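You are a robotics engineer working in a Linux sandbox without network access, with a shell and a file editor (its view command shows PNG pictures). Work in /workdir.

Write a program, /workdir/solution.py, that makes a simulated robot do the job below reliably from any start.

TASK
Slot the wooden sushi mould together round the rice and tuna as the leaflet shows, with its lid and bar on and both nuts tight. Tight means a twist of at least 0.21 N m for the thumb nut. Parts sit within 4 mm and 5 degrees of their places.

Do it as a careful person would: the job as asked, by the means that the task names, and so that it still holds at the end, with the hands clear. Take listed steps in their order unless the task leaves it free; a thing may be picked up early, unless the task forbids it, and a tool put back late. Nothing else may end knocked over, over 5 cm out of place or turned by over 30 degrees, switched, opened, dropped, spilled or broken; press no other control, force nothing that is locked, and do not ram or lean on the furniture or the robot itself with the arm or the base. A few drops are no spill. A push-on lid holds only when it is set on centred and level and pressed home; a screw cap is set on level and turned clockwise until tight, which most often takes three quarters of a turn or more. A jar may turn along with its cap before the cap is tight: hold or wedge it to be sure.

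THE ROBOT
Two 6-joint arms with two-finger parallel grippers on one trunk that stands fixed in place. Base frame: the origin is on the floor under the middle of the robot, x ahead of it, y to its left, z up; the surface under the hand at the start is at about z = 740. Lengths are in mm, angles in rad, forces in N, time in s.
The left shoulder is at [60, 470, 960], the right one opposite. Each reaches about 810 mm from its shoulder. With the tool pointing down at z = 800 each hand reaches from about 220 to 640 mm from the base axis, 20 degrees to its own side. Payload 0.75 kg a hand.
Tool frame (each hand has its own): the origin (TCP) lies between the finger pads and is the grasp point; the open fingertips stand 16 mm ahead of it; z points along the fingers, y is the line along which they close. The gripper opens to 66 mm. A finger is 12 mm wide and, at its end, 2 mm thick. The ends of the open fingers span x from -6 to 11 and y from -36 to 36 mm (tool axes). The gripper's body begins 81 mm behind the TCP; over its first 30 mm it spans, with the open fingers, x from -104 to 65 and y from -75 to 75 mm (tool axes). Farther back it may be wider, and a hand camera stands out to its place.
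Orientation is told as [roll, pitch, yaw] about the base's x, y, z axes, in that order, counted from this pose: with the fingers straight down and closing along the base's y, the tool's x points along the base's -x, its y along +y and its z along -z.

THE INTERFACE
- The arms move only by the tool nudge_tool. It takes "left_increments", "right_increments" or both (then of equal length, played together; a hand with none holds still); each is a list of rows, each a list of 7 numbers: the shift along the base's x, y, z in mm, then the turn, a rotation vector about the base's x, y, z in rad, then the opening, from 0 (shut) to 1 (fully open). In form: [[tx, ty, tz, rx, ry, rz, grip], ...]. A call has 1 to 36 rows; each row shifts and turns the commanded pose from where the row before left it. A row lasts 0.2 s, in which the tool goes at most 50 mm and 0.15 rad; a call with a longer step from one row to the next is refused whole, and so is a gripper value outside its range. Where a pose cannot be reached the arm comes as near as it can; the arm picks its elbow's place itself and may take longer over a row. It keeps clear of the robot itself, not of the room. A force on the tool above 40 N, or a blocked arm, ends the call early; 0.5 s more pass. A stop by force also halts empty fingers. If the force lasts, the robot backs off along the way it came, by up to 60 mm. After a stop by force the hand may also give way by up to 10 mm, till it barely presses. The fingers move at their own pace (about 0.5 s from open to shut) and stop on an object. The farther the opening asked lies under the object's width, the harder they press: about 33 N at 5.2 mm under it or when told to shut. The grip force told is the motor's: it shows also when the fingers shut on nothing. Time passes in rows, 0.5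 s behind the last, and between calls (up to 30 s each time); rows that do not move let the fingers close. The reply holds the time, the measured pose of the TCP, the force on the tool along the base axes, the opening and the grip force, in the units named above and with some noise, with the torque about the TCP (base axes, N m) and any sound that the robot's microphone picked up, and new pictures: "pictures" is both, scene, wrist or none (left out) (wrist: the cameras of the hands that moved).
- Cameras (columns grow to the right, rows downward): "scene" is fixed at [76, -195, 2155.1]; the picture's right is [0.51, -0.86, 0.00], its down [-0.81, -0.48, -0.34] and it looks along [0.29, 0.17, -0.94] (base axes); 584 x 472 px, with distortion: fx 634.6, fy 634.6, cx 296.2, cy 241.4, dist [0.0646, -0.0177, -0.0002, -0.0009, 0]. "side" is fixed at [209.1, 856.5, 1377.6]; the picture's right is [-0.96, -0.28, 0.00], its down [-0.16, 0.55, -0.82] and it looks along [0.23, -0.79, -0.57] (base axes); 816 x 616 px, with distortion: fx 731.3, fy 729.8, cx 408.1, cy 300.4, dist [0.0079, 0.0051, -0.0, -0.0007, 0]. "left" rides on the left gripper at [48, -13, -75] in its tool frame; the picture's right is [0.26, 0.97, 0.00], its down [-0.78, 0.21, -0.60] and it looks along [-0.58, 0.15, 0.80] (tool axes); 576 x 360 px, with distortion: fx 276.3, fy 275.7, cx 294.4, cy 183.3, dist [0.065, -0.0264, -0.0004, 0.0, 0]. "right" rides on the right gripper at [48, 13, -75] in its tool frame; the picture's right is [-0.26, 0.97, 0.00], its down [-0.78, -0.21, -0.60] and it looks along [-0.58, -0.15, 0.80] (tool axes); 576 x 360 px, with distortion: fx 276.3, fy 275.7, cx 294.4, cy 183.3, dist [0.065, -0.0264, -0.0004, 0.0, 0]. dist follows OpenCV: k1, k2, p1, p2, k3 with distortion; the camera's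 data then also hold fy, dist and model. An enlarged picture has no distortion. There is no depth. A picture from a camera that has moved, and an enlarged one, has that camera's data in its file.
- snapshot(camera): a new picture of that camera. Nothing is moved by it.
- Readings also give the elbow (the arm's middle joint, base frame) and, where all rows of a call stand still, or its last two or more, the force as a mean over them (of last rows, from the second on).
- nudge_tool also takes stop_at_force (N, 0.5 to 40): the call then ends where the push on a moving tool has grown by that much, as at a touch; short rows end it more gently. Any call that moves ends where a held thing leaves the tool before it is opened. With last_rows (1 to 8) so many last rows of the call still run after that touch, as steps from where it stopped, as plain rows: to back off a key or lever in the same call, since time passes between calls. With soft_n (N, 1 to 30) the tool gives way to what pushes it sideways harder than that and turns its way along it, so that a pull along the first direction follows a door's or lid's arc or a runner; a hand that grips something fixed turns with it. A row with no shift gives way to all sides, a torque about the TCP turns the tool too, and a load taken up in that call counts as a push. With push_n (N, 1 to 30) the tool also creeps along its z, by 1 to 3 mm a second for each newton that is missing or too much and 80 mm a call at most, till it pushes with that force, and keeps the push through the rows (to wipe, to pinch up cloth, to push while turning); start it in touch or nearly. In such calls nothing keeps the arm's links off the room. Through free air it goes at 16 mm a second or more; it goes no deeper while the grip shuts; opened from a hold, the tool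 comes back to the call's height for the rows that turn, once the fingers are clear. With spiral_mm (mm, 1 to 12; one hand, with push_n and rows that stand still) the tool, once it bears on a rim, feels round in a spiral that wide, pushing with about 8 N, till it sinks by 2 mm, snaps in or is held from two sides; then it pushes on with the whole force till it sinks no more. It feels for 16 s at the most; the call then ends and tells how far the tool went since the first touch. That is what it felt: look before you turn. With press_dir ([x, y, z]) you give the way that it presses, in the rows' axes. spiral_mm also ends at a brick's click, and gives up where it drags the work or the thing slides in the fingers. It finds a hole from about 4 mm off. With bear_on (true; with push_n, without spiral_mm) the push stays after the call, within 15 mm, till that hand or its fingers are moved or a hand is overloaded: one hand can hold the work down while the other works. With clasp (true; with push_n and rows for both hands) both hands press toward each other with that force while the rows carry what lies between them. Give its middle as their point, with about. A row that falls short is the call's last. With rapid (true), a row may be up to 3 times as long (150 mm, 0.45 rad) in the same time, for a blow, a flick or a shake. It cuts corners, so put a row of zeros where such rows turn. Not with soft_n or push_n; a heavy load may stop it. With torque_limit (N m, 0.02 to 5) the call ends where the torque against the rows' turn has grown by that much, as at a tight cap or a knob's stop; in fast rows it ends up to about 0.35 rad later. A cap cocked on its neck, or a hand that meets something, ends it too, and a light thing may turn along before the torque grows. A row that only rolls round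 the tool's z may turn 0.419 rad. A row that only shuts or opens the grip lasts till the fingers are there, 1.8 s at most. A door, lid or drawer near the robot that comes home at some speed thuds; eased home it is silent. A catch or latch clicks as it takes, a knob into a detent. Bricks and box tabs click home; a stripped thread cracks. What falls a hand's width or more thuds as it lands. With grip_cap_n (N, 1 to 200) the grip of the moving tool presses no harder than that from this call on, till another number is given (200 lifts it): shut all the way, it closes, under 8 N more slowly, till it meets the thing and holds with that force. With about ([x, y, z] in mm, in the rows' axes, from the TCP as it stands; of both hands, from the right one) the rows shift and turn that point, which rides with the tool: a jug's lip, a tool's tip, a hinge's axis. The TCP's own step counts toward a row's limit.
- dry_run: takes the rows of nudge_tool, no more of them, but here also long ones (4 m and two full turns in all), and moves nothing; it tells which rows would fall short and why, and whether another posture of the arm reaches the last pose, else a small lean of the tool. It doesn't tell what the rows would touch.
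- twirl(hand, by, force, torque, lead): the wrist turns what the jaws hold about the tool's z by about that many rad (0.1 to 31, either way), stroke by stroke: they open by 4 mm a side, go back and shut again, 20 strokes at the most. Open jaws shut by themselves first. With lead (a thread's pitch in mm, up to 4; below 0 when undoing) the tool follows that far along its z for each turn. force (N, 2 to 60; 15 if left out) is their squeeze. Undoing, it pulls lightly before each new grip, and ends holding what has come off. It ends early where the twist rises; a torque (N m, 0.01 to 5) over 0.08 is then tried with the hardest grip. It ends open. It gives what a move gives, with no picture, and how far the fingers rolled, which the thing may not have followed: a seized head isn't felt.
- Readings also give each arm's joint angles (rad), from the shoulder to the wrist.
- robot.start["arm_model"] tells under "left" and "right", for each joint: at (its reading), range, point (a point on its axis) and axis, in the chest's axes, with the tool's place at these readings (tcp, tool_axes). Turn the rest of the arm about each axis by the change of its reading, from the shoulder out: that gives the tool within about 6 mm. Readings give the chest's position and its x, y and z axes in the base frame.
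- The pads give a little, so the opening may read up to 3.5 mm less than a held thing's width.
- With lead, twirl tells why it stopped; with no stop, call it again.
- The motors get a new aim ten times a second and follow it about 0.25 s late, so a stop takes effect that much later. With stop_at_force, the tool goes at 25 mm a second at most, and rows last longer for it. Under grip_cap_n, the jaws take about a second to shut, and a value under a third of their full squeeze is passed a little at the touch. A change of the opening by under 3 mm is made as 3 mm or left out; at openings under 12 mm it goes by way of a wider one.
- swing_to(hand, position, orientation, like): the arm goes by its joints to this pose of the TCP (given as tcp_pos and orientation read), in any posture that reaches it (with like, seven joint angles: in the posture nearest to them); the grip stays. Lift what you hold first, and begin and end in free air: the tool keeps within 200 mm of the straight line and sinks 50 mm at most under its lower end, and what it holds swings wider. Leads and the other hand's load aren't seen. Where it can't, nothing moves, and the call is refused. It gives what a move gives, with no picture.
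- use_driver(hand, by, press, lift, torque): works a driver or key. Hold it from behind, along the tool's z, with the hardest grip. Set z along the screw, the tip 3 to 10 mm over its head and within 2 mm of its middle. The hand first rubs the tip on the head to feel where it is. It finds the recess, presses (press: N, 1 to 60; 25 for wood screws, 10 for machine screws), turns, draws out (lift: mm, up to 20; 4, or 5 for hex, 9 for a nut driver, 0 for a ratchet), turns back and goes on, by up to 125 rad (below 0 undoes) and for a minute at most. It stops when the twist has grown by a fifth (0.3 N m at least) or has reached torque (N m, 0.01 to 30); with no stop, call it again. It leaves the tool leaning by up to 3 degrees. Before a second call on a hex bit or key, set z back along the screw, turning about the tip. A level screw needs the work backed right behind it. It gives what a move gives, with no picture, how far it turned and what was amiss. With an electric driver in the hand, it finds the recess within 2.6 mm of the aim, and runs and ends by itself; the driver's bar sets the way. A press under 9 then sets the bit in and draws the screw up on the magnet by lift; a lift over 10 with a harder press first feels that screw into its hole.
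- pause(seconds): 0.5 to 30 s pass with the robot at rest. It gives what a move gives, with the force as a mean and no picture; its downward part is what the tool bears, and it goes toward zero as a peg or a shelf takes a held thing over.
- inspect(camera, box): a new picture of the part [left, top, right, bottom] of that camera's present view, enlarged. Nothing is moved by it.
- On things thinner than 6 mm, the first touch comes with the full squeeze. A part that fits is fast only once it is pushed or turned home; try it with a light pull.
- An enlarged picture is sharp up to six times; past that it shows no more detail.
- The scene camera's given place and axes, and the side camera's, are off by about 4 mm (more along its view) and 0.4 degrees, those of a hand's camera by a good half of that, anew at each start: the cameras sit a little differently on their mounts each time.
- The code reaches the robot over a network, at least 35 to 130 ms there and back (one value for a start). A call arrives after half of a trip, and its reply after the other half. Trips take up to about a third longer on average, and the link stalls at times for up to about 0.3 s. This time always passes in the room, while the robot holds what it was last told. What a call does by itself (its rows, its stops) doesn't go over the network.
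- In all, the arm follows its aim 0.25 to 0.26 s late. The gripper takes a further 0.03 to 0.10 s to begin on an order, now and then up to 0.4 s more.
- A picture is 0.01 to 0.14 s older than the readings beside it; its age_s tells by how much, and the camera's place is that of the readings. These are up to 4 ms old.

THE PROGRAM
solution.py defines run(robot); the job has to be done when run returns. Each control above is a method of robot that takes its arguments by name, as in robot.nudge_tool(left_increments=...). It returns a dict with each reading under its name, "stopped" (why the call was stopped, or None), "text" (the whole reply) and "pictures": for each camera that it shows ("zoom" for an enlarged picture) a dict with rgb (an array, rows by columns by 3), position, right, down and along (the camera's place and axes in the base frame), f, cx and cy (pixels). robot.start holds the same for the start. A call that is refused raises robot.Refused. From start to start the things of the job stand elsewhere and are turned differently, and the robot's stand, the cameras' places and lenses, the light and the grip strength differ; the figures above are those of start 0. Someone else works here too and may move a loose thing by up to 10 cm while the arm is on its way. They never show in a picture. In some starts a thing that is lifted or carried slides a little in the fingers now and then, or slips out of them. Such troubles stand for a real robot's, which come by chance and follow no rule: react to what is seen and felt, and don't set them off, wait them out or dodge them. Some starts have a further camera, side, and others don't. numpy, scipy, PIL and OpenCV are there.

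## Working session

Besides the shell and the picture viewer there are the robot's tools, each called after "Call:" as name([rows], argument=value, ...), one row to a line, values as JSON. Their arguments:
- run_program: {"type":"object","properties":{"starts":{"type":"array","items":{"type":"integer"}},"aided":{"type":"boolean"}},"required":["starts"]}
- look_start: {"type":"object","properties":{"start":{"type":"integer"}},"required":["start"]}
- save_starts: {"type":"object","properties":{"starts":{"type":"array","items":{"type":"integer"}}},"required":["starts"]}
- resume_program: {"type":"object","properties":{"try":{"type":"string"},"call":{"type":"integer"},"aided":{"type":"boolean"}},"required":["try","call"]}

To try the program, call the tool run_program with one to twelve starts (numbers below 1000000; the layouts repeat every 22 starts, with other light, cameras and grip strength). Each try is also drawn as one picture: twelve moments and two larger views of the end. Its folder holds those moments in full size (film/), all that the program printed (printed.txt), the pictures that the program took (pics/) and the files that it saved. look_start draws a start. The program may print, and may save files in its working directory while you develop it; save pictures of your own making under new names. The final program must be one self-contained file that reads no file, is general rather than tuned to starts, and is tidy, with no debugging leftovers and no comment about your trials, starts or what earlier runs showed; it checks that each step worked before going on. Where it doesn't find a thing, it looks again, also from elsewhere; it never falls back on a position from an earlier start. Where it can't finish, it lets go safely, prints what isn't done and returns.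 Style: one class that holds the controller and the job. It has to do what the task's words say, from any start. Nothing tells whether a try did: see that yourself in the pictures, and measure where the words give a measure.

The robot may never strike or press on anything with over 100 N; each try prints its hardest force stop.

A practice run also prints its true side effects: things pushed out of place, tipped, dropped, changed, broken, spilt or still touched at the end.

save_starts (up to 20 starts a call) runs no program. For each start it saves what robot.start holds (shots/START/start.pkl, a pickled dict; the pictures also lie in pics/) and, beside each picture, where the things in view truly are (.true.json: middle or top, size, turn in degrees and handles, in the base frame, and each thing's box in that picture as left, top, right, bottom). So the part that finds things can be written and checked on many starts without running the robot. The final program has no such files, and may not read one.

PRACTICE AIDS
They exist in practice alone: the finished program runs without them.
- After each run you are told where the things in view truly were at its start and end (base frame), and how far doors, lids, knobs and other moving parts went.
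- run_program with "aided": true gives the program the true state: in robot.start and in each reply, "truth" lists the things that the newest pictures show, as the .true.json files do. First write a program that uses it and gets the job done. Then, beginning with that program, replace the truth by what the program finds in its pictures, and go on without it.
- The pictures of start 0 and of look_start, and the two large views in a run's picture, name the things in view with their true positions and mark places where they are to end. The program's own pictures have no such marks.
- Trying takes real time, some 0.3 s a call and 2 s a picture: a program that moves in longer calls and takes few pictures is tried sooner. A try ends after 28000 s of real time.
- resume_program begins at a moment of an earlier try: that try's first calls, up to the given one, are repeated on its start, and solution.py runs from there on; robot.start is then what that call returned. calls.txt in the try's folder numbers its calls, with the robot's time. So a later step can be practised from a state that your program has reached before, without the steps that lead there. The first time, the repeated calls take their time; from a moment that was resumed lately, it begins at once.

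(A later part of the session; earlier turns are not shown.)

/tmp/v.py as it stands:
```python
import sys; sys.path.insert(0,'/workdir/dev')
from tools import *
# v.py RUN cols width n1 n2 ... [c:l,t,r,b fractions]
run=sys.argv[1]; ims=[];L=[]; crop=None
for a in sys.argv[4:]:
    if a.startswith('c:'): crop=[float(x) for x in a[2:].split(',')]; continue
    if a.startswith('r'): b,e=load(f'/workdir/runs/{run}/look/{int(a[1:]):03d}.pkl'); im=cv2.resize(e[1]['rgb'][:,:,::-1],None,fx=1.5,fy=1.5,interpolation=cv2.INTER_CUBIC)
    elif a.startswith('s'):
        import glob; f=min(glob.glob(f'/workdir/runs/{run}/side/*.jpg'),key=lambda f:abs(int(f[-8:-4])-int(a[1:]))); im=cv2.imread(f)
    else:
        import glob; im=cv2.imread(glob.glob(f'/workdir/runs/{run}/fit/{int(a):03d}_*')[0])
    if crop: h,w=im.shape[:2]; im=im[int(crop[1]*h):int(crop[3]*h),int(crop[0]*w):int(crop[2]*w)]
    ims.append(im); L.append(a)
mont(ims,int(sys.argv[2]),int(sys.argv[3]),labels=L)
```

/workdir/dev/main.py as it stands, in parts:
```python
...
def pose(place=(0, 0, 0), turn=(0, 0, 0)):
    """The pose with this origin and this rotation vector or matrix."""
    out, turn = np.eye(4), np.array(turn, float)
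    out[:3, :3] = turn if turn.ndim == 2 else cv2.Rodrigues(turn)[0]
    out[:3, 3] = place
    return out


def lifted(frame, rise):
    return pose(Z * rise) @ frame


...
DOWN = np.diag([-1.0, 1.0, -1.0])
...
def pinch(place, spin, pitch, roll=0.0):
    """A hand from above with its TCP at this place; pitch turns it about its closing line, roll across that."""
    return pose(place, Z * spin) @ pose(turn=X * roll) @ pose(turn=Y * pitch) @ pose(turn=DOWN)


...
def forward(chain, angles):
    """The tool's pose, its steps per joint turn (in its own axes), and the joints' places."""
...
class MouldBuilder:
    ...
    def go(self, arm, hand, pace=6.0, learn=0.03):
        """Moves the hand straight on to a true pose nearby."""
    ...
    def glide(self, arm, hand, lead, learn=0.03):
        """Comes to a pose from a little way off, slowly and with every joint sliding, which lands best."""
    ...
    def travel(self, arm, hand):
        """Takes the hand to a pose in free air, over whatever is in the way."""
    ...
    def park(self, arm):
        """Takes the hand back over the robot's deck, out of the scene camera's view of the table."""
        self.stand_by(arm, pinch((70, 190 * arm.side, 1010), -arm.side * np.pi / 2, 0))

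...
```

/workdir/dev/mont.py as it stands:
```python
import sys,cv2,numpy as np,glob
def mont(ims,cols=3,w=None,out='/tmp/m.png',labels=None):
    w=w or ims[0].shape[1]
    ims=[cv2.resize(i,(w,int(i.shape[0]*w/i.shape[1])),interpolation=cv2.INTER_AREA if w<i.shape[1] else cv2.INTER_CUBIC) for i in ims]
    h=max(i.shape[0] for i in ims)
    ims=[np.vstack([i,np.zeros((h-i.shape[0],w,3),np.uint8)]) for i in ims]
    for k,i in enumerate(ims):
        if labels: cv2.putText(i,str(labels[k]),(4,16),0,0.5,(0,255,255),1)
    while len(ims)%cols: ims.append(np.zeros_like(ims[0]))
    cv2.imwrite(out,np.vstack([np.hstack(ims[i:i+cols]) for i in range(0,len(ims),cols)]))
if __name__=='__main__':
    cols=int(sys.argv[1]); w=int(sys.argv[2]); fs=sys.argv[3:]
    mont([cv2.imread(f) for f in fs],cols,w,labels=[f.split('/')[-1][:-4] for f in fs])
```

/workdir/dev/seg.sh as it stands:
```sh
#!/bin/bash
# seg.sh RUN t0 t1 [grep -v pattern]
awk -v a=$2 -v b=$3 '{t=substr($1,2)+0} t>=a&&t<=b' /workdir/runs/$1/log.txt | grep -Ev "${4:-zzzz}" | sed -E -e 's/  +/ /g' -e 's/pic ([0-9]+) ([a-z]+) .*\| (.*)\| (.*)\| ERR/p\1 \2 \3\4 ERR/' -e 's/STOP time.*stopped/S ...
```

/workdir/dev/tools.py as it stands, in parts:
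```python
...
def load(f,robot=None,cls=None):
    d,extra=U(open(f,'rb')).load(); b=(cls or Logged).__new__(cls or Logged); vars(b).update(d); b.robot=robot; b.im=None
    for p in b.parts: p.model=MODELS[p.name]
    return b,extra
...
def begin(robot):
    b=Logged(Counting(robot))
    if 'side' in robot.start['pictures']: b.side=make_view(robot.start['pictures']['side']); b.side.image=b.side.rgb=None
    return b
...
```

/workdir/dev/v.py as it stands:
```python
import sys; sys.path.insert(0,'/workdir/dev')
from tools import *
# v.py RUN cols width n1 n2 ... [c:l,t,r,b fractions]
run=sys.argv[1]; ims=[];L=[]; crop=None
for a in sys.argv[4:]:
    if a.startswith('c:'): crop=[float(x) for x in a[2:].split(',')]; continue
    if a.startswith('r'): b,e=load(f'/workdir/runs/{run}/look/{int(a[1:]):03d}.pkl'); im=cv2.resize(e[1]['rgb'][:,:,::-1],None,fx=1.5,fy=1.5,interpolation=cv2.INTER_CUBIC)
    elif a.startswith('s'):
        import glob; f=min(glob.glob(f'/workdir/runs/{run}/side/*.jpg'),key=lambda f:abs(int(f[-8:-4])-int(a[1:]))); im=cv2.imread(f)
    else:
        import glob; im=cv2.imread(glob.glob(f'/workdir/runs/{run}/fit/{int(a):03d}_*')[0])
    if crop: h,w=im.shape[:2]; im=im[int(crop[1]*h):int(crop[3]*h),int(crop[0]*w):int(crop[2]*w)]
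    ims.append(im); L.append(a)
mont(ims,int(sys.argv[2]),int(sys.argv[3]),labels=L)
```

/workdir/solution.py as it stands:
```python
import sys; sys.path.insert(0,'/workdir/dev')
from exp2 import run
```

```bash
cd /workdir; cat > /tmp/p.py <<'EOF'
import sys; sys.path.insert(0,'/workdir/dev')
from tools import *
b,_=load('/workdir/runs/017_start7/state/seat2.pkl'); print(b.reply['text'][:1200])
EOF
python /tmp/p.py | cut -c1-200; for s in 7 8 5 4 3 11; do grep -h ' hold 1[01]' runs/017_start$s/log.txt | sed -E 's/  +/ /g' | awk '{print $1,$3,$4,$5,$6,$7,$8,$9,$10}' | head -14 | tr '\n' ';'; echo; echo; done
```

```text
time: 320.0
left_tcp_pos: [277.7, -47.5, 853.3]
left_orientation: [0.044, 0.351, 1.573]
left_contact_force: [-0.3, 3.7, 0.0]
left_mean force: [-0.58, 1.55, 0.08]
left_moment: [-0.18, -0.02, 0.06]
left_finger_gap: 65.5
left_gripper_force: 0.0
left_joint angles: [1.103, 0.648, 0.0, 1.344, 0.257, 0.867, 2.531]
left_elbow: [162.9, 266.1, 1163.0]
right_tcp_pos: [420.3, -237.7, 974.1]
right_orientation: [0.139, -0.534, 2.241]
right_contact_force: [-0.4, 0.1, 0.5]
right_mean force: [-0.07, 0.14, 0.25]
right_moment: [0.0, 0.02, -0.01]
right_finger_gap: 65.6
right_gripper_force: 0.1
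right_joint angles: [0.367, 0.443, 0.0, 1.332, 0.457, 1.676, -1.937]
right_elbow: [229.9, -405.0, 1205.0]
left joints allow a turn about the tool's z of: [5.585, -0.524]
chest position: [-0.1, 0.0, 960.0]
chest axes: [[1.0, 0.0, 0.0], [0.0, 1.0, 0.0], [0.0, 0.0, 1.0]]
[354] 11.1 [ -4.6 -0. -59. -0. -0.4 -0.;

[351] 11.0 [ -4. -0. -59.5 0. -0.4 0.;[361] 11.0 [ -4.2 0.4 -59.8 -0.2 -1. -0.1];[365] 11.0 [ -4.4 0.4 -59.6 0. -0.9 -0.1];[375] 11.0 [ -4.4 0.5 -59.6 0.1 -1. -0.1];[384] 11.0 [ -4.3 0.5 -59.5 0.2 -1. -0.1];[389] 11.0 [ -4.3 0.5 -59.5 0.2 -1. -0.2];[394] 11.0 [ -4.3 0.5 -59.5 0.3 -0.9 -0.2];[398] 11.0 [ -4.3 0.5 -59.9 0.4 -1.3 -0.2];[434] 11.0 [ -4.5 -0. -60. 0. -0.1 0.;[498] 11.0 [ -4.5 0. -59.9 -0. -0.2 -0.;[502] 11.0 [ -4.2 0.2 -58.4 -0. -2. 0.;[506] 11.0 [ -3.8 0.2 -58.1 -0. -2. -0.;[510] 11.0 [ -3. 0.1 -57.8 0. -1.8 -0.;[553] 11.0 [-16.2 -0. -58.7 0. 17.1 -0. ];

[326] 10.9 [ -4.3 -0.1 -58.8 -0. -0.3 0.;[336] 10.9 [ -1.8 -0.1 -61.9 -0.1 -0.7 -0.2];[341] 10.9 [ -2.3 -0. -61.9 0.2 -0.5 -0.2];[458] 10.9 [ -3.3 -0. -60.2 0. 0. -0.;[460] 10.9 [ -4.2 0.1 -60.7 0.2 0.6 -0.1];[465] 10.9 [ -4.2 -0. -60.2 0.4 0.6 -0.1];[470] 10.9 [ -4.1 -0.1 -59.9 0.6 0.7 -0.1];[475] 10.9 [ -4. -0.2 -59.9 0.6 0.7 -0.1];[480] 10.9 [ -4. -0.2 -59.8 0.7 0.7 -0.1];[483] 10.9 [ -4. -0.2 -59.6 0.7 0.7 -0.1];[518] 10.9 [ -3. -0. -59.4 0. -0.2 -0.;[528] 10.9 [ -2.2 -0. -59.3 1. -1. -0.1];[533] 10.9 [ -2.1 -0.1 -59.2 1. -0.9 -0.2];[542] 10.9 [ -2.2 -0. -59.3 1. -0.8 -0.3];

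[353] 10.8 [ -3.8 -0. -59.8 -0. -0.1 -0.;[361] 10.8 [ -4.2 0.1 -60.5 -0.6 0.3 -0.;[365] 10.8 [ -4.4 0.1 -60.3 -0.8 0.3 -0.;[370] 10.8 [ -4.5 0.1 -60.2 -0.8 0.3 -0.;[380] 10.8 [ -4.6 0.2 -60.2 -0.9 0.3 -0.;[383] 10.8 [ -4.5 0.1 -60.3 -0.9 0.9 -0.1];[416] 10.8 [ -3.5 -0. -59.3 -0. 0. -0.;[426] 10.8 [ -4.6 0.4 -59.8 0. -0.2 -0.1];[430] 10.8 [ -4.8 0.3 -59.7 0. -0. -0.1];[435] 10.8 [ -4.9 0.2 -59.6 -0. 0. -0.1];[440] 10.8 [ -4.9 0.2 -59.6 -0.1 0. -0.1];[445] 10.8 [ -5. 0.2 -59.7 -0.1 0.1 -0.2];[450] 10.8 [ -5. 0.2 -59.7 -0.1 0.1 -0.2];[454] 10.8 [ -4.9 0.1 -59.6 -0.1 0.1 -0.2];

[331] 10.8 [ -4. 0. -60.5 -0. 0. -0.;[339] 10.8 [ -2.6 0.2 -61.8 -0.6 -0.4 0.2];[343] 10.8 [ -2.6 0.3 -61.8 -0.6 -0.3 0.1];[348] 10.8 [ -2.6 0.3 -61.6 -0.4 -0.3 0.1];[358] 10.8 [ -2.6 0.3 -61.5 -0.4 -0.2 0.1];[363] 10.8 [ -2.5 0.3 -61.4 -0.3 -0.2 0.1];[368] 10.8 [ -2.6 0.4 -61.4 -0.3 -0.2 0.1];[373] 10.8 [ -2.6 0.4 -61.4 -0.3 -0.2 0.;[378] 10.8 [ -2.7 0.4 -61.3 -0.3 -0.1 0.;[381] 10.8 [ -2.5 0.6 -61.2 0.5 -1.5 -0.1];[388] 10.8 [ -2.3 0.6 -61.3 0.5 -1.7 -0.;[398] 10.8 [ -2.3 0.6 -61.3 0.6 -1.8 0.;[402] 10.8 [ -2.4 0.6 -61.4 0.6 -1.9 0.;[408] 10.8 [ -2.2 0.7 -61.4 0.7 -1.9 0.;

[350] 11.1 [ -5.5 -0. -60.6 0. -0.3 0.;[359] 11.1 [ -2.5 0.6 -60.8 0.3 -0.9 -0.1];[364] 11.1 [ -2.4 0.6 -60.4 0.7 -0.9 -0.1];[373] 11.1 [ -2.5 0.6 -60.8 2. -1.1 -0.2];[378] 11.1 [ -2.8 0.6 -60.8 2. -1.3 -0.2];[383] 11.1 [ -2.8 0.7 -60.8 2. -1.2 -0.2];[387] 11.1 [ -2.9 0.7 -60.5 2.1 -1. -0.3];[418] 11.1 [ -5.1 -0. -59.7 -0. -0.2 -0.;[427] 11.1 [ -3.4 0.1 -59.5 0.2 -0.5 -0.1];[432] 11.1 [ -2.9 0.1 -59.5 0.3 -0.5 -0.1];[437] 11.1 [ -2.6 0.1 -59.5 0.3 -0.5 -0.2];[442] 11.1 [ -2.5 0.1 -59.4 0.3 -0.4 -0.2];[445] 11.1 [ -2.4 0. -59.4 0.4 -0.7 -0.2];[477] 10.8 [-17.3 0. -57.3 0. 17.5 -0. ];
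```

```bash
cd /workdir; dev/seg.sh 017_start5 315 346 'travel|STOP' ; echo; dev/seg.sh 017_start7 346 356 'travel|STOP'; grep STOP runs/017_start7/log.txt | head -1 | wc -c; cat runs/017_start7/printed.txt | head -5 | cut -c1-300; python dev/v.py 017_start7 3 560 c:0.2,0.1,0.9,0.9 r$(dev/seg.sh 017_start7 346 356 | grep -o '^\[[0-9]*\] p[0-9]*' | tail -2 | head -1 | cut -dp -f2) r$(dev/seg.sh 017_start7 346 356 | grep -o '^\[[0-9]*\] p[0-9]*' | tail -1| cut -dp -f2) $(dev/seg.sh 017_start7 346 356 | grep -o '^\[[0-9]*\] p[0-9]*' | tail -1| cut -dp -f2)
```

```text
[318] p71 right lon69/113 lon69/113  ERR[1.2 0.4 0.1] yaw 0.2 tilt 0.1/0
[321] p72 right lon71/118 lon60/118  ERR[1.2 0.4 0.1] yaw 0.2 tilt 0.2/0
[321] close_in [-1.1 0.5 -0.5]
[326] p73 right lon78/56 lon80/56  ERR[0.5 0.1 0.3] yaw 0.3 tilt 0.4/1
[326] hold 10.9 [ -4.3 -0.1 -58.8 -0. -0.3 0. ]
[326] pic 74 right lon79/56 lon85/59 end75/34 nut63/25 boa85/29 |
[336] SHIFTED right long wall [-0.6 0.3 -2.2 0.1 0.6 -0.1]
[336] p75 right lon60/55 lon78/55  ERR[ 0.5 -1. 1.4] yaw 0.6 tilt 3.2/3
[336] p76 left lon69/161 lon69/161  ERR[0.7 1.4 0.4] yaw 0.5 tilt 3.1/3
[336] hold 10.9 [ -1.8 -0.1 -61.9 -0.1 -0.7 -0.2]
[341] p77 right lon77/53 lon77/53  ERR[ 0.2 0.6 -0.3] yaw 0.5 tilt 1.1/1
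[341] p78 left lon65/118 lon63/118  ERR[ 0.1 0.2 -0.4] yaw 0.5 tilt 1.4/1
[341] hold 10.9 [ -2.3 -0. -61.9 0.2 -0.5 -0.2]
[341] align 0 [1.1 1.9 1.6] [0.6 2.3 1.7]

[346] p78 right lon71/112 lon61/112  ERR[ 0.5 -0.3 0.1] yaw 0.0 tilt 0.2/0
[350] p79 right lon69/119 lon53/119  ERR[ 0.6 -0.3 0.1] yaw 0.0 tilt 0.2/0
[350] close_in [ 0.5 -1.3 -0.8]
[354] p80 right lon66/64 lon67/64  ERR[ 1. -1.1 -0.4] yaw -0.0 tilt 0.1/1
[354] hold 11.1 [ -4.6 -0. -59. -0. -0.4 -0. ]
[354] pic 81 right lon66/64 lon86/62 end65/28 boa86/28 |
434
ies
    raise RuntimeError('gave up')
RuntimeError: gave up
Traceback (most recent call last):
  File "/workdir/dev/v.py", line 7, in <module>
    if a.startswith('r'): b,e=load(f'/workdir/runs/{run}/look/{int(a[1:]):03d}.pkl'); im=cv2.resize(e[1]['rgb'][:,:,::-1],None,fx=1.5,fy=1.5,interpolation=cv2.INTER_CUBIC)
                                                               ~~~^^^^^^^
ValueError: invalid literal for int() with base 10: ''
```

View /tmp/m.png

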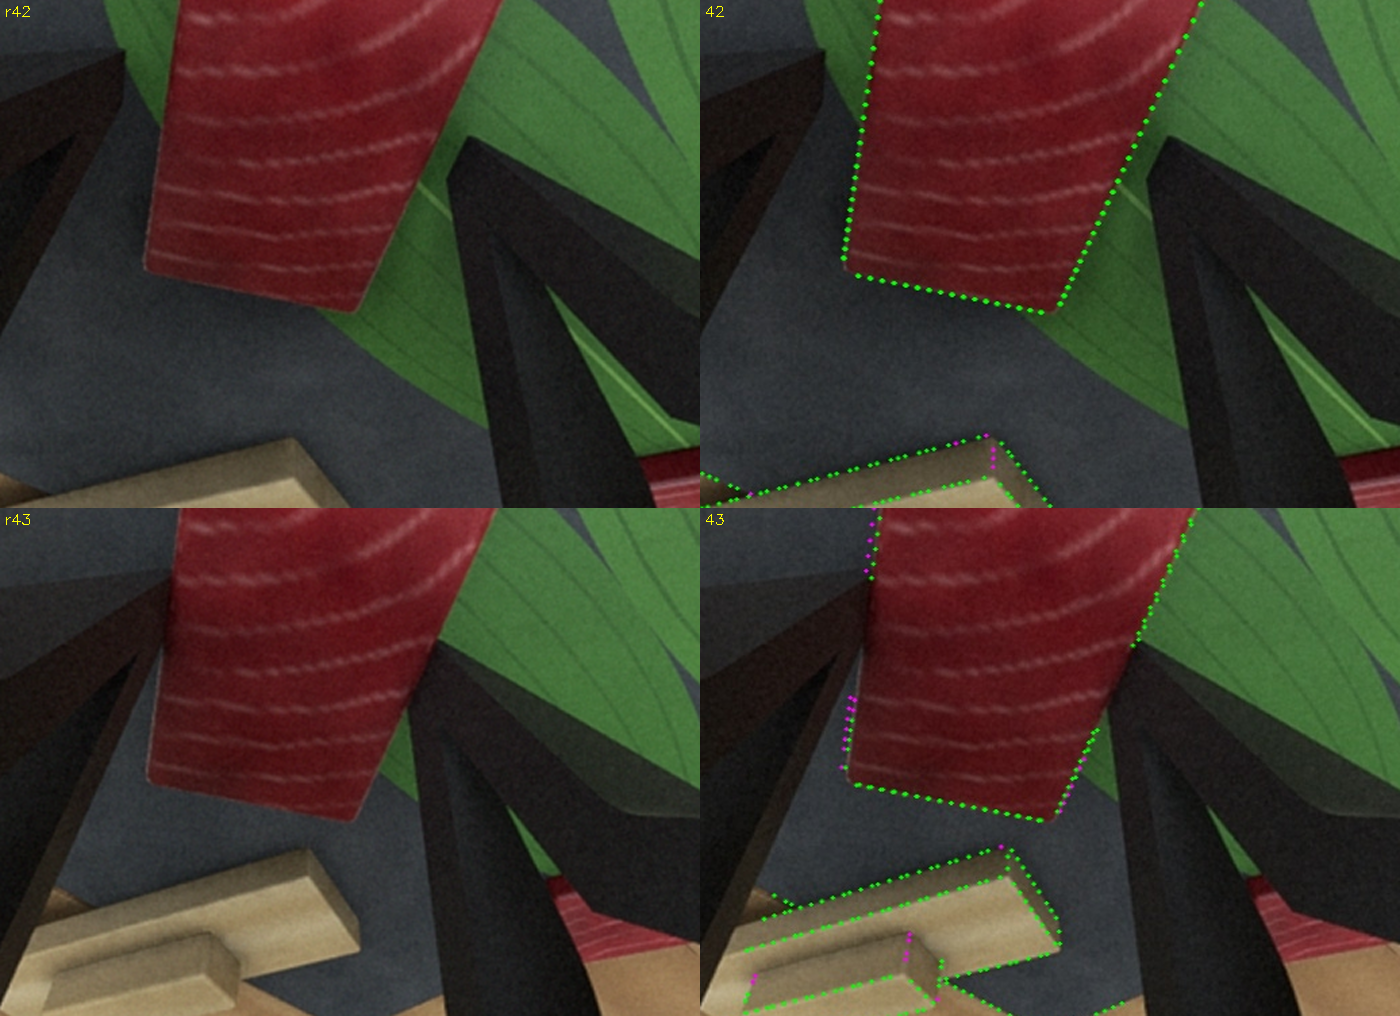

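```bash
cd /workdir; dev/seg.sh 017_start11 478 612 'travel|STOP|close_in| pic |hold' 200 120 | cut -c1-110
```

```text
[492] align 0 [2.7 1.2 3.4] [2.5 1.2 3.9]
[500] align 2 [0.2 0.4 0.8] [0.3 2.5 1.2]
[504] align 3 [0.1 0.3 0.7] [0.6 2.8 0.7]
[508] align 4 [1.1 0.3 0.6] [1.3 2. 0.7]
[512] align 5 [0.8 0.7 0.5] [1.2 2.8 0.4]
[516] align 6 [0.8 0.8 1.1] [0.5 1.6 0.9]
[520] align 7 [0.8 1.3 0.4] [0.9 3.3 0.3]
[524] align 8 [0.1 1. 0.2] [0.4 1.5 0.8]
[526] lower 44 lag 2.2 [1.6 0.4 2.5] [-0.3, -1.2, 8.8]
[528] lower 35 lag 5.8 [2.6 1.1 6.4] [-1.7, -2.5, 15.1]
[529] lower 25 lag 0.6 [0.5 0.4 0.7] [0.2, 0.1, 5.6]
[531] lower 15 lag 1.2 [0.4 0.1 1.4] [-0.2, 0.4, 5.7]
[532] lower 6 lag 1.6 [0.2 0.2 1.7] [-0.7, -3.1, 7.6]
[534] lower -4 lag -1.3 [0.7 0.3 1.6] [-2.1, -1.6, 9.5]
[534] down True [1. 1.5 0.7]
[540] RELEASED end wall True [-1.2 -0.8 0.6 -0.3 -0.2 -0.5]
[540] MARK seat5 call 320
[540] PLAN end wall right cost 2.4 direct [ 5.7 -0. 59.6] pitch 0.6 roll 0
[589] align 0 [0.7 0.3 0.2] [0.7 0.8 0.7]
[591] lower 44 lag 1.2 [1.3 0.6 1.4] [-0.3, 2.3, 4.2]
[592] lower 35 lag 7.8 [2.9 0.6 8.3] [-1.6, -0.9, 10.5]
[594] lower 25 lag 16.0 [ 5.1 1.8 17.2] [-4.1, -7.4, 17.0]
[594] SHIFTED right end wall [ 4.1 2. -1.3 1.5 -2.7 -0.7]
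[594] down False [ 3.6 0.8 41.4]
[600] SHIFTED right end wall [ 1. -1.1 0.4 -1. -0.4 0.5]
[600] align 0 [0.7 0.5 0.3] [1.3 1.2 0.5]
[608] align 2 [0.5 0.2 0.9] [0.6 0.1 0.1]
[610] lower 44 lag 1.5 [1.3 1.2 1.7] [0.3, 2.0, 3.9]
[612] lower 35 lag 7.1 [3.2 0.7 7.4] [-1.2, -2.2, 9.5]
```

```bash
cd /workdir; for s in 11 3 5; do grep -E 'RELEASED' runs/017_start$s/log.txt | sed -E 's/  +/ /g' | head -7; grep -E ' down ' runs/017_start$s/log.txt | sed -E 's/  +/ /g' | tail -n +6 | head -9 | tr '\n' ';'; echo; done; dev/seg.sh 017_start11 589 594 | grep -E ' p[0-9]+'; ls runs/017_start11/side | tr '\n' ' '
```

```text
[191] RELEASED rice True [-0. -1. 0.9 0.2 0.4 -0.3]
[252] RELEASED tuna True [-1.5 3.1 0.1 -0.6 -0.1 -0.4]
[317] RELEASED tuna True [-3.3 -2.3 0.4 -0.5 0.1 0.6]
[392] RELEASED long wall True [-0.2 0.4 0.7 0.7 -0.5 -0.2]
[451] RELEASED long wall True [ 0. -0.7 -0.2 -0.2 0.3 0. ]
[540] RELEASED end wall True [-1.2 -0.8 0.6 -0.3 -0.2 -0.5]
[534] down True [1. 1.5 0.7];[594] down False [ 3.6 0.8 41.4];[613] down False [ 4.8 0.5 40.2];[633] down False [ 5.6 0.6 40.2];[652] down False [ 4.5 0.4 40. ];
[190] RELEASED rice True [ 1.8 0.5 0.5 0.1 0.1 -0.1]
[241] RELEASED tuna True [-0.3 0.3 0.4 -0.2 1.2 0.3]
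[293] RELEASED tuna True [-1. -0.3 0.6 -0.4 -0.1 -0.8]
[437] RELEASED long wall True [-0.3 0.4 -0.2 0.3 0.3 0.3]
[509] RELEASED long wall True [-1.4 -0.2 1.5 0.1 1.3 -0.2]
[671] RELEASED end wall True [ 0.6 1. -0.9 -0.9 -0.4 0.4]
[503] down True [1.1 0.8 3.8];[606] down True [ 1.8 6.6 26.5];[665] down True [0.8 0.8 0.8];[714] down False [ 2.6 2.2 40.8];[740] down False [ 7.1 0.5 24.1];[760] down False [ 5.1 1. 23.9];[780] down False [ 5. 0.6 24.6];
[196] RELEASED rice True [-2.8 -1.4 0.3 -0.2 0.3 -0. ]
[246] RELEASED tuna True [-0.5 0.8 0. -0.6 0.4 0.1]
[292] RELEASED tuna True [ 1.7 0.3 -0.3 -0.3 -1.2 0.1]
[489] RELEASED long wall True [ 0.7 0.3 -0.4 0.1 0.1 -0. ]
[551] RELEASED long wall True [ 1.8 -0.1 1.6 -0.1 -1.3 -0. ]
[626] RELEASED end wall True [ 0.3 -1.1 0.7 -0.4 -0.1 0.6]
[812] RELEASED end wall True [ 0.7 -3.3 0.6 0.1 -0.1 0.8]
[620] down True [2.1 0.5 1.1];[702] down False [ 2.8 3.3 29.3];[740] down False [ 2.9 7.2 26.7];[757] down False [ 2.4 0.3 24.1];[788] down False [ 3.6 1.4 25.4];[807] down True [3.2 0.5 0.3];[912] down False [ 4.4 0.6 25.1];[938] down False [ 2.3 0.7 24.8];[954] down False [ 2.9 0.7 24.3];
[589] p146 right end71/66 end78/66  ERR[0.7 0.2 0.2] yaw -0.2 tilt 0.1/0
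[589] p147 left end69/133 end69/133  ERR[0.6 0.2 0.5] yaw -0.3 tilt 0.2/0
[594] p148 right end42/66 end65/66  ERR[-1.4 -0. -1.7] yaw -0.3 tilt 1.9/2
[594] p149 left end64/114 end62/114  ERR[-0.8 0.1 -0.6] yaw -0.2 tilt 2.1/2
0185.jpg 0247.jpg 0311.jpg 0387.jpg 0445.jpg 0534.jpg 0594.jpg 0613.jpg 0633.jpg 0652.jpg 
```

```bash
cd /workdir; python dev/v.py 017_start11 2 760 c:0.2,0.15,0.8,0.85 r149 s594 && cp /tmp/m.png /tmp/a.png; dev/seg.sh 017_start5 755 757 | grep -E ' p[0-9]+';  dev/seg.sh 017_start3 738 740 | grep -E ' p[0-9]+'; n=$(dev/seg.sh 017_start5 755 757 | grep -E ' p[0-9]+ left' | tail -1 | awk '{print substr($2,2)}'); python dev/v.py 017_start5 2 760 c:0.2,0.15,0.8,0.85 r$n $n && python -c "
import cv2,numpy as np
a,b=cv2.imread('/tmp/a.png'),cv2.imread('/tmp/m.png'); cv2.imwrite('/tmp/m.png',np.vstack([a,b]))" && echo ok
```

```text
[757] p179 right end55/50 end75/50  ERR[ 0.1 -0.1 0.4] yaw -0.5 tilt 1.9/1
[757] p180 left end69/84 end69/84  ERR[ 0.4 -0. -0.4] yaw -0.6 tilt 0.5/1
[740] p214 right end74/59 end75/59  ERR[ 1. -0.1 -0.7] yaw -0.3 tilt 1.7/0
[740] p215 left end71/100 end69/100  ERR[ 0.8 -0.1 -1.1] yaw -0.3 tilt 0.6/0
ok
```

View /tmp/m.png

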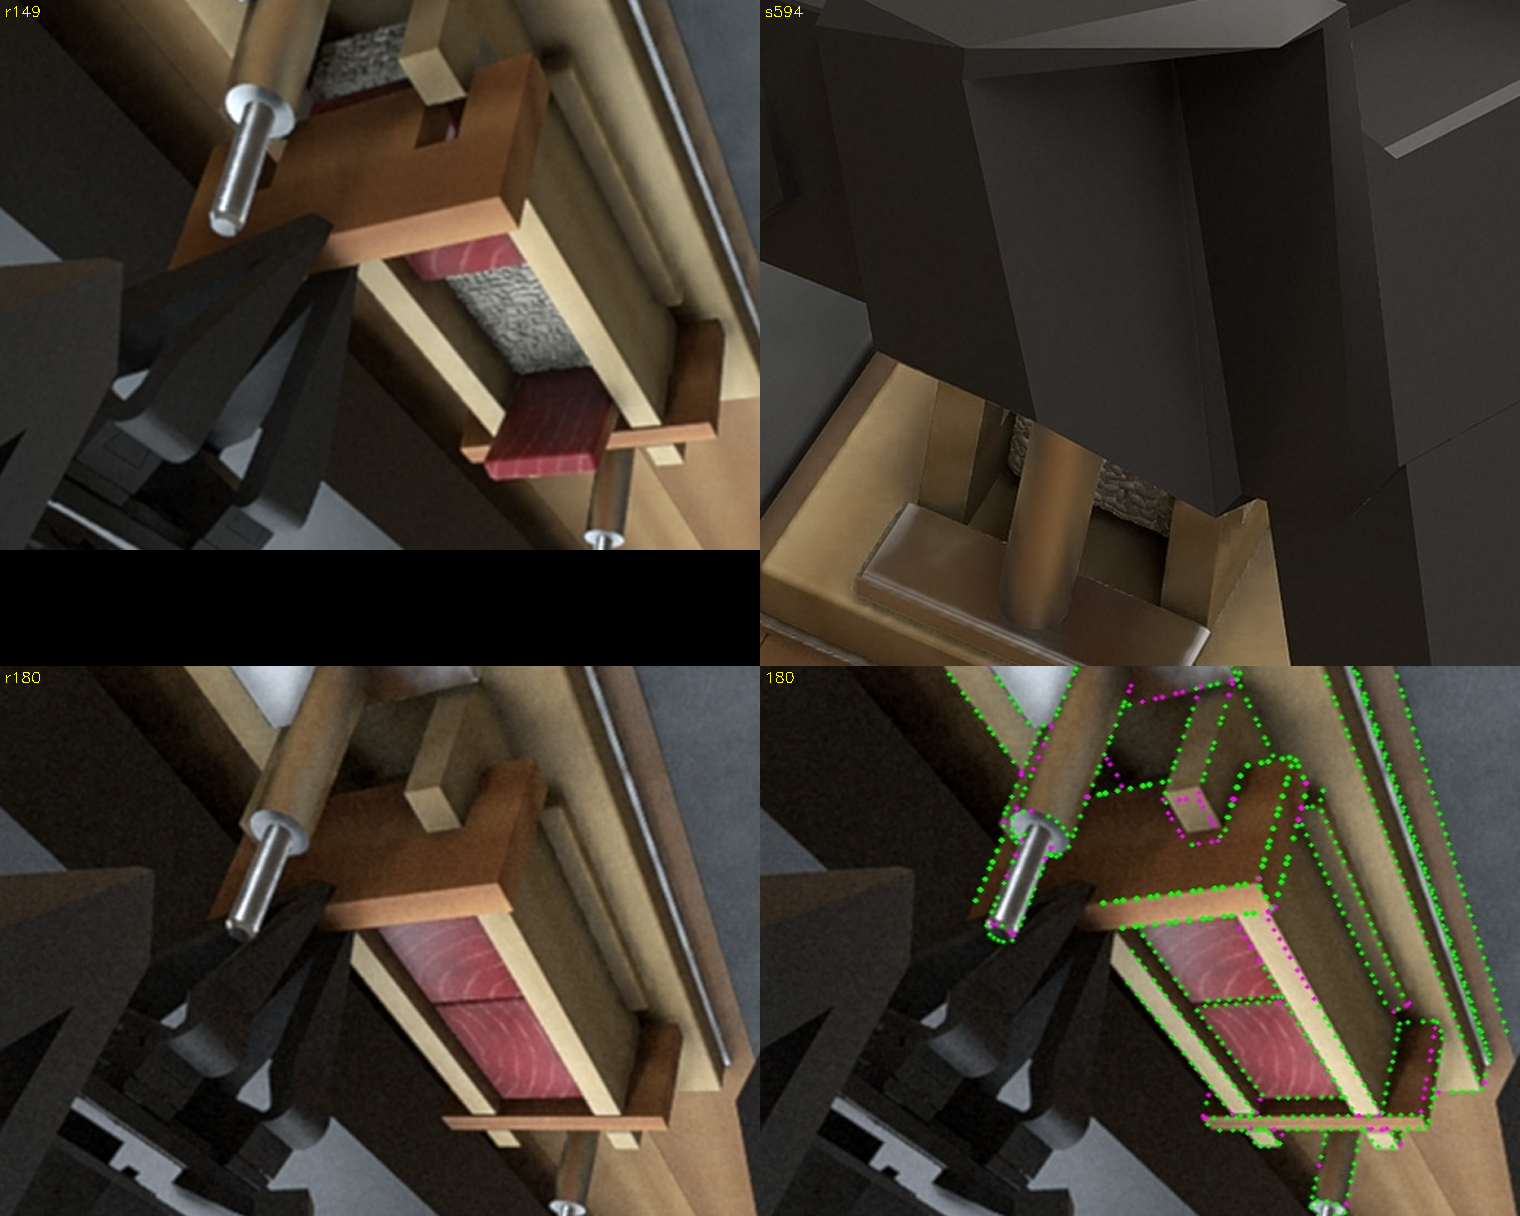

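```bash
cd /workdir; dev/seg.sh 017_start5 690 790 'travel|STOP|close_in| p[0-9]| pic |hold|SHIFT' 80 | grep -B1 -E 'lower|down' | cut -c1-75; echo;  dev/seg.sh 017_start3 595 610 'travel|STOP|close_in| p[0-9]| pic |hold' 90;  dev/seg.sh 017_start3 730 762 'travel|STOP|close_in| p[0-9]| pic |hold|SHIFT' 80;
```

```text
[695] align 6 [0.5 0.7 0.6] [1.2 0.4 0.8]
[697] lower 44 lag 0.7 [1.1 1.4 1. ] [-0.5, -3.3, 3.7]
[699] lower 35 lag 2.8 [0.5 0.6 3.2] [0.0, 0.9, 6.6]
[700] lower 25 lag 7.0 [0.7 1. 7.5] [-0.9, -0.2, 10.5]
[702] lower 15 lag 13.3 [ 1.2 3.8 14.2] [-0.3, 0.7, 15.4]
[702] down False [ 2.8 3.3 29.3]
--
[732] align 6 [0.8 0.4 0.4] [1.3 0.2 1.1]
[734] lower 44 lag 1.5 [0.1 0.1 1.6] [-0.1, 2.5, 3.6]
[736] lower 35 lag 3.7 [1.1 0.6 4. ] [-0.2, 2.3, 6.0]
[737] lower 25 lag 3.6 [2.4 0.8 4.2] [1.0, 5.4, 3.5]
[739] lower 15 lag 10.7 [ 2.3 2. 11.5] [-0.1, 1.5, 8.3]
[740] lower 6 lag 12.8 [ 2.9 5.2 13.5] [-4.6, -3.2, 14.3]
[740] down False [ 2.9 7.2 26.7]
[748] align 0 [1.5 0.7 1.2] [0.8 0.8 1.3]
[750] lower 44 lag -0.1 [0.3 1.4 0.1] [0.1, 3.0, 2.9]
[752] lower 35 lag 1.7 [0.4 1.6 2. ] [0.5, 4.2, 3.3]
[754] lower 25 lag 0.6 [1.2 1.3 1. ] [0.1, 1.8, 2.7]
[755] lower 15 lag 8.2 [0.6 0.3 8.3] [-1.8, 0.7, 13.9]
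[757] lower 6 lag 15.7 [ 1.1 1. 16.2] [-2.6, -3.4, 17.6]
[757] down False [ 2.4 0.3 24.1]
--
[780] align 4 [1.4 0.7 0.5] [0.7 1. 1.1]
[782] lower 44 lag 0.6 [0.7 0.6 0.6] [0.6, 2.0, 3.6]
[783] lower 35 lag 1.8 [1.4 0.9 2. ] [1.0, 3.0, 2.7]
[785] lower 25 lag 3.0 [1.3 1.2 3.2] [0.2, 3.3, 5.6]
[786] lower 15 lag 9.2 [1.9 0.6 9.7] [-1.1, 2.2, 13.3]
[788] lower 6 lag 15.1 [ 2.8 0.9 15.9] [-0.5, -0.3, 17.7]
[788] down False [ 3.6 1.4 25.4]

[596] align 11 [0.2 0.6 1.1] [1.7 2.6 1.4]
[598] lower 44 lag 2.0 [1.6 0.3 2.1] [0.5, 1.2, 5.6]
[600] lower 35 lag 3.4 [2.3 0.4 3.4] [0.2, 1.0, 5.7]
[601] lower 25 lag 3.5 [2.1 0.4 3.6] [0.2, 0.8, 6.9]
[603] lower 15 lag 7.7 [3.3 0.7 8. ] [-1.2, -1.7, 15.5]
[604] lower 6 lag 10.3 [ 4. 6.1 10.4] [-7.2, -5.9, 22.0]
[606] lower -4 lag 7.8 [4.5 3.9 8.2] [-6.6, -7.0, 23.0]
[606] SHIFTED right end wall [-16.3 -0.1 12.1 -0. 10.8 -0.6]
[606] SHIFTED left end wall [14.1 1. 2. 0.7 -3.8 0. ]
[606] down True [ 1.8 6.6 26.5]
[732] align 3 [0.6 0.4 0.7] [1. 0.9 0.1]
[734] lower 44 lag 1.7 [1.5 0.2 1.9] [1.1, 2.4, 4.1]
[736] lower 35 lag 6.3 [3.2 0.9 6.7] [-0.3, 0.9, 7.9]
[737] lower 25 lag 5.7 [4.4 0.6 6.2] [-0.4, 1.9, 7.7]
[739] lower 15 lag 9.6 [ 4.8 0.7 10.3] [-2.1, -1.6, 10.4]
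[740] lower 6 lag 19.3 [ 6.8 1.4 20.8] [-3.4, -2.6, 19.7]
[740] down False [ 7.1 0.5 24.1]
[748] align 0 [1.7 1.8 1.5] [2.3 2.1 0.9]
[752] align 1 [0.9 0.6 1.3] [0.8 0.1 2.4]
[754] lower 44 lag 2.0 [0.9 0.3 2.2] [0.0, 3.3, 3.8]
[755] lower 35 lag 3.9 [1.9 0.4 4.2] [-0.3, 2.2, 4.0]
[757] lower 25 lag 4.1 [2.6 1.1 4.4] [0.2, 3.2, 4.2]
[758] lower 15 lag 9.4 [3.5 0.5 9.9] [-0.3, -0.5, 8.5]
[760] lower 6 lag 18.7 [ 4.5 1.8 19.9] [-4.3, -4.7, 18.9]
[760] down False [ 5.1 1. 23.9]
```

```bash
cd /workdir; cat > /tmp/p.py <<'EOF'
import sys; sys.path.insert(0,'/workdir/dev')
from tools import *
np.set_printoptions(precision=0)
for r,ns in (('017_start3',range(208,224,2)),('017_start5',range(165,186,2))):
  for n in ns:
    b,_=load(f'/workdir/runs/{r}/look/{n:03d}.pkl'); a=b.right
    print(n,round(b.reply['time']),'q',a.angles*1e3,'miss',(a.target-a.angles)*1e3,'trim',a.trim*1e3,'way',a.way)
EOF
python /tmp/p.py | sed -E 's/\. +/ /g; s/  +/ /g'; cat runs/016_start7/log.txt | sed -E 's/  +/ /g' | grep -A22 'far cmd hover' | head -12 | cut -c1-150
```

```text
208 721 q [1404 726 1216 -681 1114 1743.] miss [ 2 -4 5 1 1 3.] trim [ 6 -16 -23 11 23 -15.] way [ 1 1 1 -1 -1 1.]
210 728 q [1405 744 1181 -673 1158 1718.] miss [ 3 -2 3 -1 -1 8.] trim [ 8 -15 -28 13 26 -10.] way [ 1 1 1 -1 -1 1.]
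212 732 q [1407 747 1175 -674 1165 1727.] miss [ 1 -2 4 0 -1 -4.] trim [ 8 -15 -25 12 24 -16.] way [ 1 1 1 -1 -1 1.]
214 740 q [1416 799 1194 -724 1099 1783.] miss [ -7 24 9 20 -13 11.] trim [ 8 -15 -25 12 24 -16.] way [ 1 1 1 -1 -1 1.]
216 748 q [1419 753 1173 -701 1173 1735.] miss [-3 -3 8 -3 -6 11.] trim [ 6 -16 -18 10 19 -7.] way [ 1 1 1 -1 -1 1.]
218 752 q [1420 758 1177 -713 1171 1750.] miss [-1 -8 7 0 -3 1.] trim [ 5 -22 -10 10 15 -7.] way [ 1 1 1 -1 -1 1.]
220 760 q [1425 803 1201 -761 1109 1821.] miss [ -5 24 8 16 -18 6.] trim [ 5 -22 -10 10 15 -7.] way [ 1 1 1 -1 -1 1.]
222 768 q [1421 758 1179 -738 1178 1768.] miss [ 6 -3 6 -1 -4 4.] trim [ 9 -23 -7 10 11 -6.] way [ 1 1 1 -1 -1 1.]
165 713 q [ 1350 806 1010 -407 1327 -1657.] miss [-2 -7 11 -1 -4 3.] trim [ 9 -18 28 -30 -28 32.] way [ 1 1 1 -1 -1 1.]
167 720 q [ 1351 800 1019 -409 1324 -1655.] miss [-1 1 -0 -3 4 2.] trim [ 11 -13 23 -33 -22 37.] way [ 1 1 1 -1 -1 1.]
169 724 q [ 1353 810 1007 -417 1335 -1650.] miss [-2 -8 10 1 -4 -2.] trim [ 10 -13 19 -32 -21 33.] way [ 1 1 1 -1 -1 1.]
171 728 q [ 1358 828 973 -433 1365 -1652.] miss [ 1 -10 22 -3 -10 7.] trim [ 11 -15 28 -33 -26 37.] way [ 1 1 1 -1 -1 1.]
173 732 q [ 1361 823 990 -440 1356 -1647.] miss [ 0 -8 13 -3 -7 8.] trim [ 12 -15 29 -34 -27 42.] way [ 1 1 1 -1 -1 1.]
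175 740 q [ 1376 855 1059 -472 1256 -1579.] miss [-14 23 -7 8 -4 -3.] trim [ 12 -15 29 -34 -27 42.] way [ 1 1 1 -1 -1 1.]
177 748 q [ 1322 817 965 -322 1361 -1724.] miss [ -2 -8 15 3 -12 1.] trim [ 11 -14 28 -30 -31 42.] way [ 1 1 1 -1 -1 1.]
179 757 q [ 1319 846 1023 -325 1264 -1691.] miss [ -2 23 6 1 -17 7.] trim [ 11 -14 28 -30 -31 42.] way [-1 1 1 -1 -1 1.]
181 764 q [ 1316 821 965 -303 1354 -1725.] miss [ 0 -13 24 -5 -18 3.] trim [ 12 -18 37 -34 -42 43.] way [ 1 1 1 -1 -1 1.]
183 768 q [ 1315 809 984 -303 1336 -1724.] miss [-1 1 1 2 4 -2.] trim [ 12 -9 23 -32 -32 41.] way [ 1 1 1 -1 -1 1.]
185 775 q [ 1313 830 944 -290 1375 -1742.] miss [ -2 -10 18 -2 -13 7.] trim [ 12 -20 45 -29 -45 43.] way [ 1 1 1 -1 -1 1.]
[57] far cmd hover [-0.1 -0.3 -0.7] [ 1. 1. 1. -1. -1. 1.]
[59] -12 [-0.9 0.4 0.3] [ 0.6 -1.8 1.4 3.5 -2. -2.6] dq [ -0. 13.5 15.6 -4.4 -26.1 13.7]
[60] -24 [-1. 0.3 0.5] [ 0.7 -2.6 2.3 3.5 -2. -2.5] dq [ -0. 14.8 13.3 -4.7 -25.1 13.5]
[62] -36 [-1.1 0.5 1.5] [ 1.3 -3.4 0.8 2.8 0.1 -1.1] dq [ -0. 16.1 11. -4.9 -24.1 13.2]
[64] -48 [-1. -0.2 -0.5] [ 1. -1.6 4.3 1.7 -2.7 -0.5] dq [ -0. 17.2 8.8 -5.1 -23.1 13. ]
[76] far cmd hover [ 0.1 -0.8 -1.4] [ 1. 1. 1. -1. -1. 1.]
[78] -12 [-0.6 -0.3 0. ] [ 0.8 -3.6 6.8 -0.3 -4.5 2.2] dq [ -0. 13.5 15.6 -4.4 -26.1 13.7]
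[79] -24 [-0.8 -0.7 -0.7] [ 1.3 -1.1 4.6 -0.8 -0.6 2.9] dq [ -0. 14.8 13.3 -4.7 -25.1 13.5]
[81] -36 [-0.8 -1.2 0.2] [ 0.7 -7.5 13.9 -1.1 -7.3 3.7] dq [ -0. 16.1 11. -4.9 -24.1 13.2]
[83] -48 [-0.6 -1.1 -1.9] [ 0.8 -0.5 7.8 -1.6 -4.1 4.4] dq [ -0. 17.2 8.8 -5.1 -23.1 13. ]
[94] far one hover [-0.2 -0.3 1. ] [ 1. 1. 1. -1. -1. 1.]
[99] -48 [0.1 0.2 1.7] [-0.5 -5. 3.6 0.6 -3.2 -5.7] dq [ -0. 61.6 48.7 -19. -98.4 53.4]
```

```bash
cd /workdir/dev; cat > exp3.py <<'EOF'
from tools import *
def run(robot):
    b=begin(robot); out=[]; R=np.random.default_rng(1)
    b.park(b.left); arm=b.right
    for name,H in (('far',pose((276,60,892))@pose(turn=X*0.5)@pose(turn=Z*np.pi/2)@pose(turn=DOWN)),('near',pinch((276,-110,892),np.pi/2,0))):
        b.travel(arm,lifted(H,40))
        for k in range(2): b.glide(arm,H,25*Z)
        def rec(*tag): out.append((name,*tag,arm.target.copy(),arm.angles.copy(),arm.command.copy(),arm.way.copy(),arm.trim.copy(),(forward(arm.chain,arm.angles)[0]-forward(arm.chain,arm.target)[0])[:3,3]))
        for k in range(1,21): b.go(arm,lifted(H,-1.5*k),pace=2,learn=0); rec('saw',k)
        for pace in (1.5,3,6,12,25):
            for k in range(7):
                e=R.uniform(-10,10); L=R.uniform(20,40)
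                b.go(arm,lifted(H,e+L),pace=12,learn=0); b.go(arm,lifted(H,e),pace=pace,learn=0); rec('pace',pace)
    pickle.dump(out,open('out.pkl','wb'))
EOF
sed -i 's/exp2/exp3/' ../solution.py
```

```text
(no output)
```

Call:
run_program(starts=[3,5])

```text
start 3: the program ran to its end; ended at 298 s after 187 calls; force stops 0; side effects: none; picture: runs/018_start3/film.png
truly, at the start (base frame, mm): mould base middle [349.0, 108.0, 814.0], turned -139.0 degrees; rice bar middle [344.0, 448.0, 759.0], turned 60.0 degrees; tuna slice middle [423.0, 313.0, 754.0], turned 99.0 degrees; tuna slice middle [492.0, 346.0, 754.0], turned -90.0 degrees; long wall middle [392.0, -160.0, 774.0], turned -90.0 degrees; long wall middle [447.0, -160.0, 774.0], turned -90.0 degrees; end wall middle [507.0, -115.0, 774.0], turned -90.0 degrees; end wall middle [562.0, -115.0, 774.0], turned -90.0 degrees; mould lid middle [590.0, 466.0, 765.0], turned -108.0 degrees; clamp bar middle [567.0, 120.0, 756.0], turned -90.0 degrees; thumb nut middle [535.0, -216.0, 757.0], turned 58.0 degrees; thumb nut middle [640.0, -315.0, 748.0], turned 12.0 degrees; black cutting board middle [507.0, 120.0, 748.0], turned -90.0 degrees
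truly, at the end (base frame, mm): mould base middle [349.0, 108.0, 814.0], turned -139.0 degrees; rice bar middle [344.0, 448.0, 759.0], turned 60.0 degrees; tuna slice middle [423.0, 313.0, 754.0], turned 99.0 degrees; tuna slice middle [492.0, 346.0, 754.0], turned -90.0 degrees; long wall middle [392.0, -160.0, 774.0], turned -90.0 degrees; long wall middle [447.0, -160.0, 774.0], turned -90.0 degrees; end wall middle [507.0, -115.0, 774.0], turned -90.0 degrees; end wall middle [562.0, -115.0, 774.0], turned -90.0 degrees; mould lid middle [590.0, 466.0, 765.0], turned -108.0 degrees; clamp bar middle [567.0, 120.0, 756.0], turned -90.0 degrees; thumb nut middle [535.0, -216.0, 757.0], turned 58.0 degrees; thumb nut middle [640.0, -315.0, 748.0], turned 12.0 degrees; black cutting board middle [507.0, 120.0, 748.0], turned -90.0 degrees

start 5: the program ran to its end; ended at 301 s after 187 calls; force stops 0; side effects: none; picture: runs/018_start5/film.png
truly, at the start (base frame, mm): mould base middle [398.0, 27.0, 815.0], turned -93.0 degrees; rice bar middle [348.0, 354.0, 761.0], turned 137.0 degrees; tuna slice middle [488.0, 412.0, 754.0], turned -24.0 degrees; tuna slice middle [486.0, 235.0, 754.0], turned 29.0 degrees; long wall middle [372.0, -257.0, 774.0], turned -91.0 degrees; long wall middle [427.0, -258.0, 774.0], turned -91.0 degrees; end wall middle [488.0, -214.0, 774.0], turned -91.0 degrees; end wall middle [543.0, -215.0, 774.0], turned -91.0 degrees; mould lid middle [643.0, 298.0, 765.0], turned -21.0 degrees; clamp bar middle [552.0, 20.0, 756.0], turned -91.0 degrees; thumb nut middle [588.0, -249.0, 757.0], turned 87.0 degrees; thumb nut middle [511.0, -318.0, 757.0], turned 163.0 degrees; black cutting board middle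 [492.0, 21.0, 748.0], turned -91.0 degrees
truly, at the end (base frame, mm): mould base middle [398.0, 27.0, 815.0], turned -93.0 degrees; rice bar middle [348.0, 354.0, 761.0], turned 137.0 degrees; tuna slice middle [488.0, 412.0, 754.0], turned -24.0 degrees; tuna slice middle [486.0, 235.0, 754.0], turned 29.0 degrees; long wall middle [372.0, -257.0, 774.0], turned -91.0 degrees; long wall middle [427.0, -258.0, 774.0], turned -91.0 degrees; end wall middle [488.0, -214.0, 774.0], turned -91.0 degrees; end wall middle [543.0, -215.0, 774.0], turned -91.0 degrees; mould lid middle [643.0, 298.0, 765.0], turned -21.0 degrees; clamp bar middle [552.0, 20.0, 756.0], turned -91.0 degrees; thumb nut middle [588.0, -249.0, 757.0], turned 87.0 degrees; thumb nut middle [511.0, -318.0, 757.0], turned 163.0 degrees; black cutting board middle [492.0, 21.0, 748.0], turned -91.0 degrees
```

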